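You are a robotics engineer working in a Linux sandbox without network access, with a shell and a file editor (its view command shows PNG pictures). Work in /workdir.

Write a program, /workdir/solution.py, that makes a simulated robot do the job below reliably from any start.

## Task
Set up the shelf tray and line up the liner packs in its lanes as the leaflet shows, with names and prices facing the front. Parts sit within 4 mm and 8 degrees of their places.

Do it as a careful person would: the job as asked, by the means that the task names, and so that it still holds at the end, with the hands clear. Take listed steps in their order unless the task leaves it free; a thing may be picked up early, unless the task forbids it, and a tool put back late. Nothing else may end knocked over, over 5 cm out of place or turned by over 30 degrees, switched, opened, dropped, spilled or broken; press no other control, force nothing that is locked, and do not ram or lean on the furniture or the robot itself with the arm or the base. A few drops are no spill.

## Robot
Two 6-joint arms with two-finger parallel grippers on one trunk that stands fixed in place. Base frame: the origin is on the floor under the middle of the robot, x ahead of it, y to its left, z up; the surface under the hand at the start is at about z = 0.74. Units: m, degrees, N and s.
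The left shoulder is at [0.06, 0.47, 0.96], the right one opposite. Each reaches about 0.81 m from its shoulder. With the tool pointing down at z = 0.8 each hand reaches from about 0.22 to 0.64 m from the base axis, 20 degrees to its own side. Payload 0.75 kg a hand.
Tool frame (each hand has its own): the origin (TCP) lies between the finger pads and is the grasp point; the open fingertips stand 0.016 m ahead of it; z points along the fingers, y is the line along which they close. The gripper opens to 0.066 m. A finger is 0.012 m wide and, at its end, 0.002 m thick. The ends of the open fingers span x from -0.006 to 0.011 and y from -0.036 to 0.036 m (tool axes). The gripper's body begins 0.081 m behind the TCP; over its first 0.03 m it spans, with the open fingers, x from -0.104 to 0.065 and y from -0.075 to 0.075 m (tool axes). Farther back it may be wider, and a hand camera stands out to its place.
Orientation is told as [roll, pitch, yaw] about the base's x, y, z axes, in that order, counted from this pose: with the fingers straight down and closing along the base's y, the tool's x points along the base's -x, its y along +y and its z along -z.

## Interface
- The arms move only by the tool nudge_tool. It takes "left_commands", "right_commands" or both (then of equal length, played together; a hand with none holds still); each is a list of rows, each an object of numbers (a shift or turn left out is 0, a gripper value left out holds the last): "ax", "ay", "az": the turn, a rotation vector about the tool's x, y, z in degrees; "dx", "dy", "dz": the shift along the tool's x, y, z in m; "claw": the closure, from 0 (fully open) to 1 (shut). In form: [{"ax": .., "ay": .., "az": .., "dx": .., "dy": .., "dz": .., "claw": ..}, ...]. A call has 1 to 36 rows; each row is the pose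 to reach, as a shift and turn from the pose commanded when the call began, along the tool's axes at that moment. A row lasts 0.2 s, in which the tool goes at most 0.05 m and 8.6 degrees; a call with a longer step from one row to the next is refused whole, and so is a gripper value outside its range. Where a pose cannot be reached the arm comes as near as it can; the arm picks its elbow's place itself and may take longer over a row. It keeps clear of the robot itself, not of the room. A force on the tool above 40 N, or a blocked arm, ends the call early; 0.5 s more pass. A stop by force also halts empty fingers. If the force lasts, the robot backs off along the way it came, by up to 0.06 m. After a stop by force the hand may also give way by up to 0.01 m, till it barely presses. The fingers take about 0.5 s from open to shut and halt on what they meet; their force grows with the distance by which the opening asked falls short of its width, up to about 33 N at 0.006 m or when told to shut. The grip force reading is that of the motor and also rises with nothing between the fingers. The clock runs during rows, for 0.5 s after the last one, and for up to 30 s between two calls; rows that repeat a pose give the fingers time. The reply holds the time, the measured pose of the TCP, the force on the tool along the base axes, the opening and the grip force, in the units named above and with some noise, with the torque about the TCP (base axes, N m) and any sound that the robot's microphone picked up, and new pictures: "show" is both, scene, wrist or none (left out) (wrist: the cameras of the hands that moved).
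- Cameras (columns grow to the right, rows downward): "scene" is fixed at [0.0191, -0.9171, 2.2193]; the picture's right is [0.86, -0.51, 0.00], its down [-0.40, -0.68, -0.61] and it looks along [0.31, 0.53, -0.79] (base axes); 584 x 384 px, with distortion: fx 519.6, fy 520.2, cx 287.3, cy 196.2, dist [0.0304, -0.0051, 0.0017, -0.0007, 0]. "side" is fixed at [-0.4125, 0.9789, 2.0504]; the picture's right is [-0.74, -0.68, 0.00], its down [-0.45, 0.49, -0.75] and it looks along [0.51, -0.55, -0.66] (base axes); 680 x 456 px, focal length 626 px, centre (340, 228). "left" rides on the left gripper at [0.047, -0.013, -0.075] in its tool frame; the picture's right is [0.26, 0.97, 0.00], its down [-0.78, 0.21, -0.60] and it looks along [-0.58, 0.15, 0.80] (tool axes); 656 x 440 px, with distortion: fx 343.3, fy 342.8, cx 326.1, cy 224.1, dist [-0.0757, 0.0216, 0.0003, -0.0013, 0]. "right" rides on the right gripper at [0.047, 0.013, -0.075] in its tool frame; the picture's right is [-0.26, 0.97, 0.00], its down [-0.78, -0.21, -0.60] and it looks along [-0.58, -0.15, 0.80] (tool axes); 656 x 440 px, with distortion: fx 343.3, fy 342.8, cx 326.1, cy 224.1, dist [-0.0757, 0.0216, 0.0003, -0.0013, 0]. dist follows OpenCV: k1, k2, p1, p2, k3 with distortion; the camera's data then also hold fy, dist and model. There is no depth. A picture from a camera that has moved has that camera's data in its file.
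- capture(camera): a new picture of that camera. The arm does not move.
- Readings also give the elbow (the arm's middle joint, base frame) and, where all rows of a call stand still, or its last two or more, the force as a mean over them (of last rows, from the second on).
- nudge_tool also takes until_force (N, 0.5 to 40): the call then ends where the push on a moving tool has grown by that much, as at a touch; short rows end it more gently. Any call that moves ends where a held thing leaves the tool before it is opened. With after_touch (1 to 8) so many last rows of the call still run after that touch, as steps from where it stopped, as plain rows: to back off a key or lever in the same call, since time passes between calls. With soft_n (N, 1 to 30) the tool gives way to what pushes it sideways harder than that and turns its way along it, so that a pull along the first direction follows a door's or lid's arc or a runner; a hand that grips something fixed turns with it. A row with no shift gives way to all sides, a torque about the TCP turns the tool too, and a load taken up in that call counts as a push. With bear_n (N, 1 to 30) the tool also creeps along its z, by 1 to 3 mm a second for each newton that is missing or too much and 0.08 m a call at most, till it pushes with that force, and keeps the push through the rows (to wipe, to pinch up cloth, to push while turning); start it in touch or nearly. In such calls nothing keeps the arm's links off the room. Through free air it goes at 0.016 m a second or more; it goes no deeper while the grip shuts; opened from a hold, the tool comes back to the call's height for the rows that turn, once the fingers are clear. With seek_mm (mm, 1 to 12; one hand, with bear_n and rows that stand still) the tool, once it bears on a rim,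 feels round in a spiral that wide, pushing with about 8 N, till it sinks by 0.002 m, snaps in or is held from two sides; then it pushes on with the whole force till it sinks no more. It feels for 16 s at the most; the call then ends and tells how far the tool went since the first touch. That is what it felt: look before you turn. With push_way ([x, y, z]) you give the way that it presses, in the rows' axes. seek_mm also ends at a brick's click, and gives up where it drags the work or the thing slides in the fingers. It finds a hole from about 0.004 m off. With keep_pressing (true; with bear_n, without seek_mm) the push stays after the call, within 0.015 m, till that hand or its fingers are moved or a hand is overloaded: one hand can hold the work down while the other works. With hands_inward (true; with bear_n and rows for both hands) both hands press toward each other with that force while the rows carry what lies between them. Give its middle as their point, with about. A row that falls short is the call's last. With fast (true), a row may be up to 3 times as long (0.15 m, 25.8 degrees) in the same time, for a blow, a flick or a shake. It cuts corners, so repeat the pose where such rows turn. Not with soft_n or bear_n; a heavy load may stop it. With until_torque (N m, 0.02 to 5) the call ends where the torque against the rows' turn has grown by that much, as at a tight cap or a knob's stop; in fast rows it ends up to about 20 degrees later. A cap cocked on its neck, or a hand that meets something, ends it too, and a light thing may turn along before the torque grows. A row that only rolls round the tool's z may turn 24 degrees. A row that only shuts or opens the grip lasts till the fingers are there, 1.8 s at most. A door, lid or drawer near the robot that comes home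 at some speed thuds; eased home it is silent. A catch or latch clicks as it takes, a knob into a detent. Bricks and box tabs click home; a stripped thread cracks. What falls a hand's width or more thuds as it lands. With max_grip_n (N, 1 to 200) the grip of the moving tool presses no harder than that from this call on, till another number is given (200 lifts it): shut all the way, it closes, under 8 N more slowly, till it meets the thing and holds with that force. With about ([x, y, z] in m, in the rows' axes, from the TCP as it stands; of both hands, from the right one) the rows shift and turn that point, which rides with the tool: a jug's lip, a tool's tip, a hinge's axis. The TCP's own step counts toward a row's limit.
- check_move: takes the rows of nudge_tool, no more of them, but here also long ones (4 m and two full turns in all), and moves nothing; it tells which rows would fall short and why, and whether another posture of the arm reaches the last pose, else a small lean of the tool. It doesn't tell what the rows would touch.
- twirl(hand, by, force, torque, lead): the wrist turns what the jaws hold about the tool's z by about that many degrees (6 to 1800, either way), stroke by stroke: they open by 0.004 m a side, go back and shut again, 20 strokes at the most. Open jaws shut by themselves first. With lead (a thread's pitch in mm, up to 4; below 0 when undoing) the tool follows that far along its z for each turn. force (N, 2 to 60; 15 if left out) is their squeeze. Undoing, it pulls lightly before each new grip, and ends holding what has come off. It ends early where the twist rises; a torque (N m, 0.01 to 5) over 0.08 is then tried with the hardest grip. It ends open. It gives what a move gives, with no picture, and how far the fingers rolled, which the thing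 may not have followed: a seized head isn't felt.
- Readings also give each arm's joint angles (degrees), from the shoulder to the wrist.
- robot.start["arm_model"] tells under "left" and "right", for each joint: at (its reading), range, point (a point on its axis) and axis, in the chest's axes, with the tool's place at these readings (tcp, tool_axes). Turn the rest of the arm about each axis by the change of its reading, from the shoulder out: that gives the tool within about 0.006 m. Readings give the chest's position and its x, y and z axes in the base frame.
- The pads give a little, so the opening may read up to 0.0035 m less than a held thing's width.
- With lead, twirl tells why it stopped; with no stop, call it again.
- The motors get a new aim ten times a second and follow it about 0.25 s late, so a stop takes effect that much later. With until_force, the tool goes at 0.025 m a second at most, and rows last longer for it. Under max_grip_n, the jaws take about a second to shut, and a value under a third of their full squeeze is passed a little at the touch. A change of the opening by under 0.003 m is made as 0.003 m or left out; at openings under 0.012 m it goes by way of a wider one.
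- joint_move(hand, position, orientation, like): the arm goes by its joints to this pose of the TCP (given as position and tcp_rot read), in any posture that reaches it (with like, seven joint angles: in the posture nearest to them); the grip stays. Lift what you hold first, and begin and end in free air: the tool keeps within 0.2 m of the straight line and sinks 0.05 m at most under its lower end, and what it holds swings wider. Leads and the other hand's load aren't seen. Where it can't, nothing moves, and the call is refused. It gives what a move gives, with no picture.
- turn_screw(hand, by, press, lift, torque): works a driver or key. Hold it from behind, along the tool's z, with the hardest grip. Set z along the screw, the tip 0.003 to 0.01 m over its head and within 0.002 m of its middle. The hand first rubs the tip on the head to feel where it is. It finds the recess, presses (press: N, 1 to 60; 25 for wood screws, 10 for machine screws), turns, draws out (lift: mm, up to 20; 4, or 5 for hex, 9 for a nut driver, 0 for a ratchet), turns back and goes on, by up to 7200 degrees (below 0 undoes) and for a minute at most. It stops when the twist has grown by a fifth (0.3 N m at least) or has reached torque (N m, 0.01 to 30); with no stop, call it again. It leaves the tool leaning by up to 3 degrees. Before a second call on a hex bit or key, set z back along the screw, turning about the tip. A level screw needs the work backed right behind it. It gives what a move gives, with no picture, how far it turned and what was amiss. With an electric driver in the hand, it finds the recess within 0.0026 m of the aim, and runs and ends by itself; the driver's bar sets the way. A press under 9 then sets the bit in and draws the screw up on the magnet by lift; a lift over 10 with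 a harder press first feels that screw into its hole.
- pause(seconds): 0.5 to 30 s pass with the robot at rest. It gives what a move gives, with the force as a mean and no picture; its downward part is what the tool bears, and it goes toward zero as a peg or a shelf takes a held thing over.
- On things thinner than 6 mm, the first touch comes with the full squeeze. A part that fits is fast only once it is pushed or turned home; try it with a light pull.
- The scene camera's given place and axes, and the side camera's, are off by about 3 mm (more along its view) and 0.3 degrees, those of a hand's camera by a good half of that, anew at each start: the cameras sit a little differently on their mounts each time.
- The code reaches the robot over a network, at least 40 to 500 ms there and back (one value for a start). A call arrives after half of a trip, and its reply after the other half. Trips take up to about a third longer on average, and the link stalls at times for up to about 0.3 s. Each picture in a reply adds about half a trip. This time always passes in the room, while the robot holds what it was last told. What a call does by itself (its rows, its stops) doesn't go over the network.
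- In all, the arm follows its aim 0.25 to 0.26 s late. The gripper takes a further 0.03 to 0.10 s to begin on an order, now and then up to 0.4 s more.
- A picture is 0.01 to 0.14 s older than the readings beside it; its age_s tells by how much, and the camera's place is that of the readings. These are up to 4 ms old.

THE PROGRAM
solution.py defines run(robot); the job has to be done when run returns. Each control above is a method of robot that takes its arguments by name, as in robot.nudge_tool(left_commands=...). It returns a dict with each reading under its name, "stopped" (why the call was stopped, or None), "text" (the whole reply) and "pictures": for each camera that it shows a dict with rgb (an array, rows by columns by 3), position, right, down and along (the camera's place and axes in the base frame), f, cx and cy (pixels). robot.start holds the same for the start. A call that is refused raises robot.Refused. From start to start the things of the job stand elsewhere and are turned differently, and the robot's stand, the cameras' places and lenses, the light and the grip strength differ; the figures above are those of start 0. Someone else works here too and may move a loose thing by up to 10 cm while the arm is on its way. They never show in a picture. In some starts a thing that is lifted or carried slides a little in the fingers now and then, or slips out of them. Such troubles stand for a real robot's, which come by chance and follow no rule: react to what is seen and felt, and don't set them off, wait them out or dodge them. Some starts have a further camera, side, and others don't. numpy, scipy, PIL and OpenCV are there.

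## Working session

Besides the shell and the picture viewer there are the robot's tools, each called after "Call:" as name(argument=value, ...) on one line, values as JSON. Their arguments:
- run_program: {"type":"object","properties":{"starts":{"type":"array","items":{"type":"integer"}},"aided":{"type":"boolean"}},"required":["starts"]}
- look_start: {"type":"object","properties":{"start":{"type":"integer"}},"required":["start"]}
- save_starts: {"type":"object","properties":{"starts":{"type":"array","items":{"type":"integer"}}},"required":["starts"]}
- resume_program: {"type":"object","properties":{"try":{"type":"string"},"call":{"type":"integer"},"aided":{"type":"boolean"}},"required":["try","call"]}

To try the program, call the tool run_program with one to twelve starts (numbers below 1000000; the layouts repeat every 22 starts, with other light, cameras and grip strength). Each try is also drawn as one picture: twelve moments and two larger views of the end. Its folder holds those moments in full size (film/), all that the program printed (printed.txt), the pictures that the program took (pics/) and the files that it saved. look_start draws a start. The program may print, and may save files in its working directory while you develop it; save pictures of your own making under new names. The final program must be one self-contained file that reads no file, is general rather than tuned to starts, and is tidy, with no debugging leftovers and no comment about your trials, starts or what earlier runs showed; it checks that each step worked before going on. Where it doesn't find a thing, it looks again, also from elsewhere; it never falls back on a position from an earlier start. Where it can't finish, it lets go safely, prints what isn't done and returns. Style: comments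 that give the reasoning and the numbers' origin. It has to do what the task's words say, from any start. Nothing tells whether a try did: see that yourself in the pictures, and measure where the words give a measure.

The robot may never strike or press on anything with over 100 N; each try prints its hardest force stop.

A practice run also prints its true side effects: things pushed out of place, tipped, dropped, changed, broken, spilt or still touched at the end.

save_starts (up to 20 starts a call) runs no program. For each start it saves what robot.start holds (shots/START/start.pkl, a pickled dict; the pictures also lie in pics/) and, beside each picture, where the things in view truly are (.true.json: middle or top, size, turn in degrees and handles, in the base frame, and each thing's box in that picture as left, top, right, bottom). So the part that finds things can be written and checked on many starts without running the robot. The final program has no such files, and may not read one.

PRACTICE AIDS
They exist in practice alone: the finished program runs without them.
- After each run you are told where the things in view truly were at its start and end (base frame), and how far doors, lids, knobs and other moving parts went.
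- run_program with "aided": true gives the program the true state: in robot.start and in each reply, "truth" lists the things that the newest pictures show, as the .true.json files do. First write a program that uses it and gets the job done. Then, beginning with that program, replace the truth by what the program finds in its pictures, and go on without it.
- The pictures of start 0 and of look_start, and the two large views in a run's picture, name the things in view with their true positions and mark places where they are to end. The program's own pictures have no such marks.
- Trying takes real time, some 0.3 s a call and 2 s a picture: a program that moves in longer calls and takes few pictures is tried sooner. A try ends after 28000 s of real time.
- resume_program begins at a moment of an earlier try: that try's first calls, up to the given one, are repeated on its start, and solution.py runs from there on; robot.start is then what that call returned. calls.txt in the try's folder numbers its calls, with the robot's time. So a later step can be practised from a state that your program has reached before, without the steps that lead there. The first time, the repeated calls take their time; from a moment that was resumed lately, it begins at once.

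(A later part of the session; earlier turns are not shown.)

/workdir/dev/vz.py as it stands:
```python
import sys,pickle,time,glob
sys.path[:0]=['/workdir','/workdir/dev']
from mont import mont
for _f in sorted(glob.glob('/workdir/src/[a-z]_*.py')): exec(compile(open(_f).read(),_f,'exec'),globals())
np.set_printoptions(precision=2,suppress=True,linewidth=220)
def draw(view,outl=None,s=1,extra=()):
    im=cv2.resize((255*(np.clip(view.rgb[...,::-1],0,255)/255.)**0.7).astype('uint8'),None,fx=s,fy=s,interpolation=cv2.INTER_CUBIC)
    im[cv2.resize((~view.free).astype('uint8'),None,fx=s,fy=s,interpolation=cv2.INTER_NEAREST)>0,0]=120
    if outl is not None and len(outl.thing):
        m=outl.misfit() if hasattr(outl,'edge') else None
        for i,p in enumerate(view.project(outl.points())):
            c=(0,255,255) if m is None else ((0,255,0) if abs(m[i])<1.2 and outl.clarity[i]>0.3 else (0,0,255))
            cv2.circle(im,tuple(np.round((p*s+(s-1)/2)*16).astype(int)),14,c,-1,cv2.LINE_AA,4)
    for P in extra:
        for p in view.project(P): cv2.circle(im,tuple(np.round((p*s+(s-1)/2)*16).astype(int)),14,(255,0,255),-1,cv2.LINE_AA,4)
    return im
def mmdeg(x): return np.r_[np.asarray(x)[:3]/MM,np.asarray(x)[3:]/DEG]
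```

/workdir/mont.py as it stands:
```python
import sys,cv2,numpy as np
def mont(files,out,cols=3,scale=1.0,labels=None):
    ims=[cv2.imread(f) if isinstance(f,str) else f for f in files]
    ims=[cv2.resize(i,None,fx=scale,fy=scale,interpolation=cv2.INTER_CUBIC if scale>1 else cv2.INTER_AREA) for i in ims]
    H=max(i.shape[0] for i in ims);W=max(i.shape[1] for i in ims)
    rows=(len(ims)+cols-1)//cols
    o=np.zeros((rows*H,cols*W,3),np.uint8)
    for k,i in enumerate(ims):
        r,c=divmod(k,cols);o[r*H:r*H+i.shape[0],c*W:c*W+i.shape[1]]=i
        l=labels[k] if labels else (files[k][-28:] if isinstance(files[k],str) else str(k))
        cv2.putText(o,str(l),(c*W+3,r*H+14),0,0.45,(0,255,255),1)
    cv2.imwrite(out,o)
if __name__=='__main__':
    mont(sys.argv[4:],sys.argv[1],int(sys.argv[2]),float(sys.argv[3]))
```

View /workdir/v/m.png

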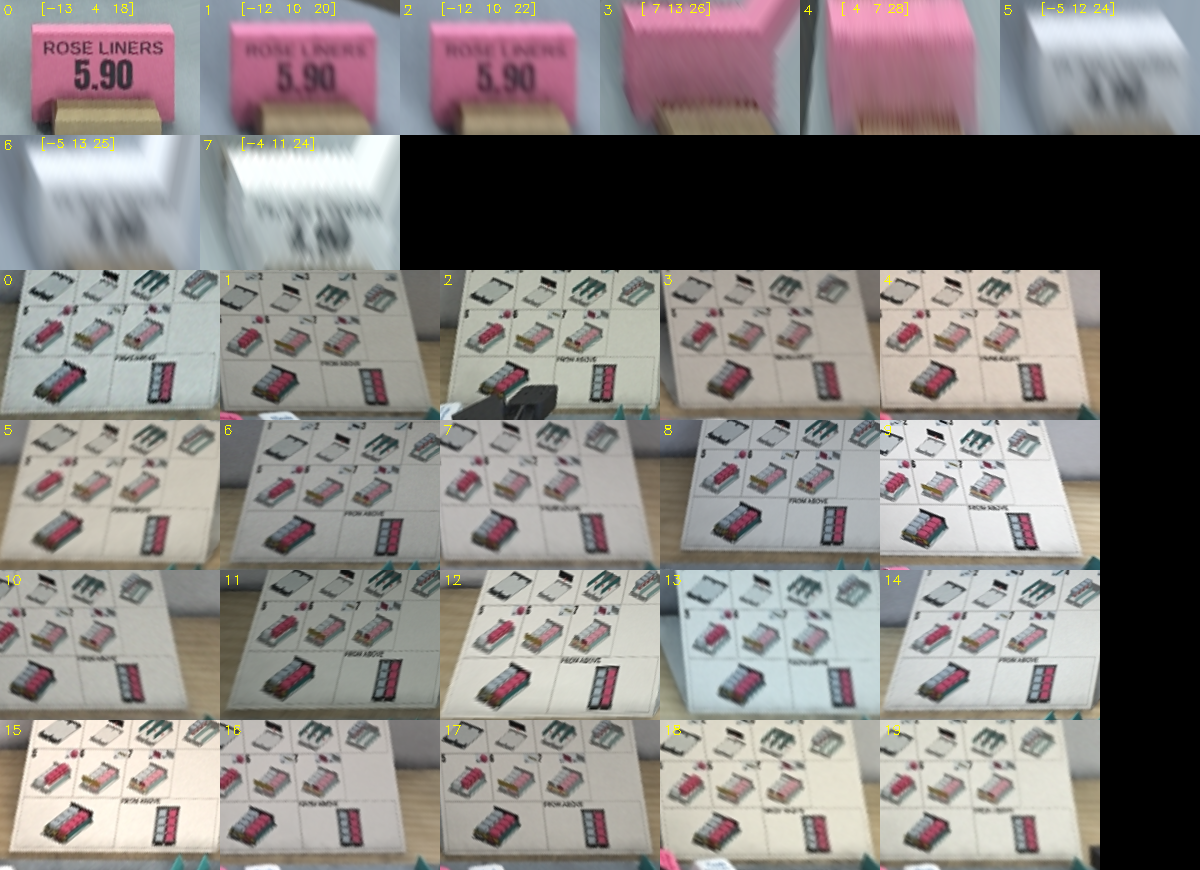

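```bash
cd /workdir && cat > dev/t22.py <<'E'
from vz import *
import kin
s=pickle.load(open('shots/0/start.pkl','rb'))
for h in('left','right'): print([j['range'] for j in s['arm_model'][h]['joints']] if 'joints' in s['arm_model'][h] else s['arm_model'][h])
L=pickle.load(open('runs/007_start5/log.pkl','rb'))
ims=[(255*(r['pictures']['right']['rgb'][...,::-1]/255)**.55).astype('uint8') for t,h,qc,r in L if t=='grip']
print(len(ims))
mont([ims[i] for i in(0,1,2,5)],'v/m.png',2,1)
E
python3 dev/t22.py
```

```text
{'at': [51.56, 15.05, 0.0, 73.35, 0.01, 92.39, 51.48], 'range': [[-175.0, 175.0], [-104.0, 70.0], [0.0, 0.0], [2.0, 178.0], [-175.0, 175.0], [-105.0, 126.0], [-175.0, 175.0]], 'point': [[0.06, 0.47, -0.048], [0.06, 0.47, 0.0], [0.06, 0.47, 0.0], [0.1442, 0.364, 0.2743], [0.2684, 0.2074, 0.2798], [0.3306, 0.1291, 0.2826], [0.3297, 0.1302, 0.1779]], 'axis': [[0.0, 0.0, -1.0], [0.7833, 0.6216, 0.0], [0.0, 0.0, 0.0], [0.7833, 0.6216, 0.0], [-0.6214, 0.783, -0.0279], [0.7833, 0.6216, -0.0002], [0.0086, -0.0106, 0.9999]], 'slides': [False, False, False, False, False, False, False], 'tcp': [0.3289, 0.1312, 0.0829], 'tool_axes': [[-1.0, 0.0006, 0.0079], [0.0007, 0.9999, 0.0106], [-0.0079, 0.0106, -0.9999]]}
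{'at': [51.02, 12.08, 0.0, 76.52, 0.06, 91.97, 50.81], 'range': [[-175.0, 175.0], [-104.0, 70.0], [0.0, 0.0], [2.0, 178.0], [-175.0, 175.0], [-105.0, 126.0], [-175.0, 175.0]], 'point': [[0.06, -0.47, -0.0481], [0.06, -0.47, 0.0], [0.06, -0.47, 0.0], [0.1361, -0.3759, 0.2809], [0.2619, -0.2205, 0.2858], [0.3248, -0.1428, 0.2882], [0.324, -0.1435, 0.1835]], 'axis': [[0.0, 0.0, 1.0], [-0.7774, 0.6291, 0.0], [0.0, 0.0, 0.0], [-0.7774, 0.6291, 0.0], [0.6289, 0.7771, 0.0245], [-0.7774, 0.629, 0.0011], [-0.007, -0.007, -1.0]], 'slides': [False, False, False, False, False, False, False], 'tcp': [0.3234, -0.1442, 0.0885], 'tool_axes': [[-1.0, -0.0028, 0.0063], [-0.0028, 1.0, -0.007], [-0.0063, -0.007, -1.0]]}
7
```

View /workdir/v/m.png

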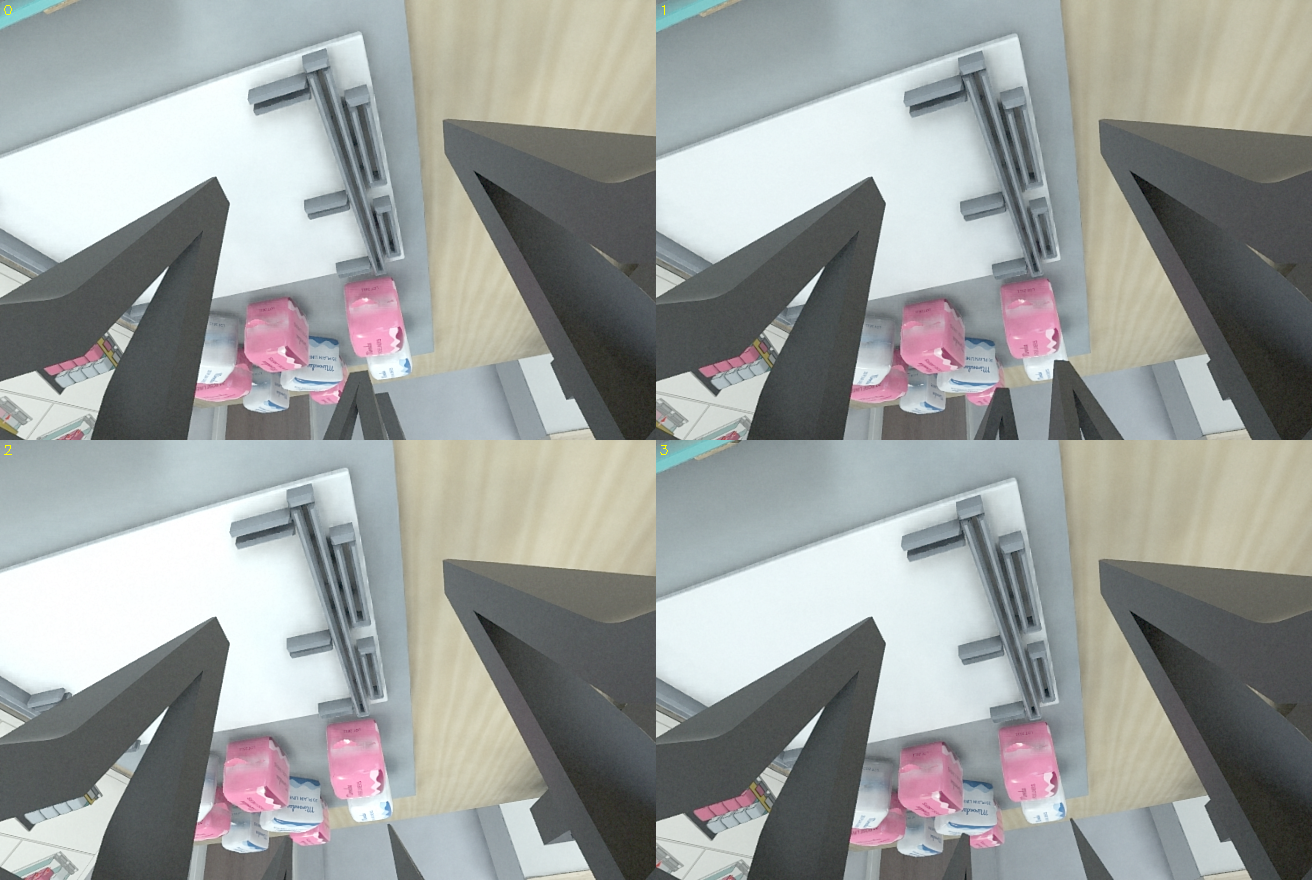

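```bash
cd /workdir && mkdir -p old && cp -r src old/src1 && cat dev/t13.py | head -40; cat runs/007_start0/calls.txt | head -8; python3 - <<'E'
import pickle
L=pickle.load(open('runs/007_start0/log.pkl','rb'))
r=L[0][3];print(r['text'][:1200]);print({k:(v if k!='rgb' else v.shape) for k,v in r['pictures']['left'].items()})
E
```

```text
from vz import *
def mount(h):
    s=1 if h=='left' else -1
    return pose(turn(Z,165.15*s)@turn(Y,36.62)@turn(Z,-90),np.array([47.2,-12.45*s,-75.45])*MM)
keys='xa xb zt t0 xc xd t1 xe xf'.split(); p=np.array([-1.5,8.4,15.5,1.8,-19.5,17,24.5,-10,19.3,0,4.8]);p0=p.copy()
def verts(p,s,gap):
    xa,xb,zt,t0,xc,xd,t1,xe,xf,ya,yb=p
    V=np.array([[xa,ya,zt],[xb,ya,zt],[xb,t0,zt],[xa,t0,zt],[xc,yb,-38],[xd,yb,-38],[xf,t1,-38],[xe,t1,-38]])
    return (V+[0,gap*500,0])*[1,s,1]*MM
def root(s,gap): return (box((8,26),(2,26),(-64,-45))+[0,gap/2,0])*[1,s,1]
sets={}
for i in range(20):
    r=pickle.load(open(f'shots/{i}/start.pkl','rb'))
    for h in('left','right'): sets[i,h]=[(r['pictures'][h],r[h+'_finger_gap'])]
for i in(0,5):
  L=pickle.load(open(f'runs/007_start{i}/log.pkl','rb'))
  for H in('left','right'):
    P=[r['pictures'][h] for t,h,qc,r in L if t=='cal' and h==H and h in r['pictures']]
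    sets[i,H]=[(dict(P[0],rgb=np.mean([x['rgb'] for x in P],0)),0.0660)]*1+[(r['pictures'][h],r[h+'_finger_gap']) for t,h,qc,r in L if t=='own' and h==H]
  del L
cams={k:Frame(mount(k[1])) for k in sets}
views=[(k,View(pic,cams[k]),gap) for k in sets for pic,gap in sets[k]]
back=Frame(np.eye(4),None,Shape([(box((-3000,3000),(-3000,3000),(500,510)),'mat')]))
for k,v,gap in views: v.hide([Frame(np.eye(4),None,Shape([(root(s,gap),'robot') for s in(-1,1)]))],6)
K=list(cams);n=len(p)
for k in K:
    v,gap=[(v,g) for kk,v,g in views if kk==k][0];F=[Frame(np.eye(4),None,Shape([(verts(p,s,gap),'robot')])) for s in(-1,1)]
    Fit([v],F,F+[back],{cams[k]:spread(1.3,0.12)},search=True)
for reach in(5,4,4,3,3,3,2,2,2,2):
    N=n+6*len(K);H=np.zeros((N,N));g=np.zeros(N);res=[];outs=[]
    for k,v,gap in views:
        F=[Frame(np.eye(4),None,Shape([(verts(p,s,gap),'robot')])) for s in(-1,1)]
        o=Outline(v,F,F+[back]);o.measure(reach);uv,J=o.linearise([cams[k]]);r=o.misfit();outs.append(o)
        JJ=np.zeros((len(r),N));i0=n+6*K.index(k);JJ[:,i0:i0+6]=np.einsum('ni,nik->nk',o.normal,J)
        V=np.array([verts(p,s,gap) for s in(-1,1)])[o.thing]
        pairs=np.array(list(itertools.combinations(range(8),2)));a=V[:,pairs[:,0]];b=V[:,pairs[:,1]]
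        u=((o.local[:,None]-a)*(b-a)).sum(2)/((b-a)**2).sum(2);e=np.linalg.norm(a+u[...,None]*(b-a)-o.local[:,None],axis=2).argmin(1);rr=np.arange(len(e));u=u[rr,e][:,None]
        for j in range(n):
            V=np.array([verts(p+0.01*np.eye(n)[j],s,gap) for s in(-1,1)])[o.thing]
            JJ[:,j]=((v.project(V[rr,pairs[e,0]]*(1-u)+V[rr,pairs[e,1]]*u)-uv)*o.normal).sum(1)/0.01
1 2.1 s joint_move
2 3.4 s joint_move
3 7.0 s nudge_tool
4 10.9 s nudge_tool
5 12.3 s nudge_tool
6 15.4 s nudge_tool
7 19.4 s nudge_tool
8 26.1 s nudge_tool
time: 7.0
left_position: [0.3695, 0.1126, 0.8924]
left_tcp_rot: [-37.5, -9.2, 1.9]
left_force: [12.8, -10.2, -3.4]
left_torque: [0.05, 0.3, -0.29]
left_finger_gap: 0.0661
left_grasp_force: 0.0
left_joint angles: [40.2, 14.3, 0.0, 114.2, 50.9, 28.3, -2.0]
left_elbow: [0.1609, 0.3849, 1.2362]
right_position: [0.3015, -0.4992, 1.0443]
right_tcp_rot: [0.3, 1.4, 0.0]
right_force: [11.1, 1.1, 2.9]
right_torque: [0.13, 0.34, -0.05]
right_finger_gap: 0.0661
right_grasp_force: 0.1
right_joint angles: [-7.0, -20.9, 0.0, 114.2, 0.1, 88.1, -7.1]
right_elbow: [0.0091, -0.464, 1.262]
left joints allow a turn about the tool's z of: [170.0, -180.0]
chest position: [0.0, 0.0001, 0.9602]
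chest axes: [[1.0, 0.0, 0.0], [0.0, 1.0, 0.0], [0.0, 0.0, 1.0]]
{'position': array([0.3122, 0.1487, 0.9513]), 'right': array([-0.1852,  0.761 , -0.6218]), 'down': array([0.6921, 0.5501, 0.4672]), 'along': array([ 0.6976, -0.3439, -0.6285]), 'f': 343.3, 'cx': 326.1, 'cy': 224.1, 'fy': 342.8, 'dist': array([-0.0757,  0.0216,  0.0003, -0.0013,  0.    ]), 'model': 'radial', 'age_s': 0.043, 'rgb': (440, 656, 3)}
```

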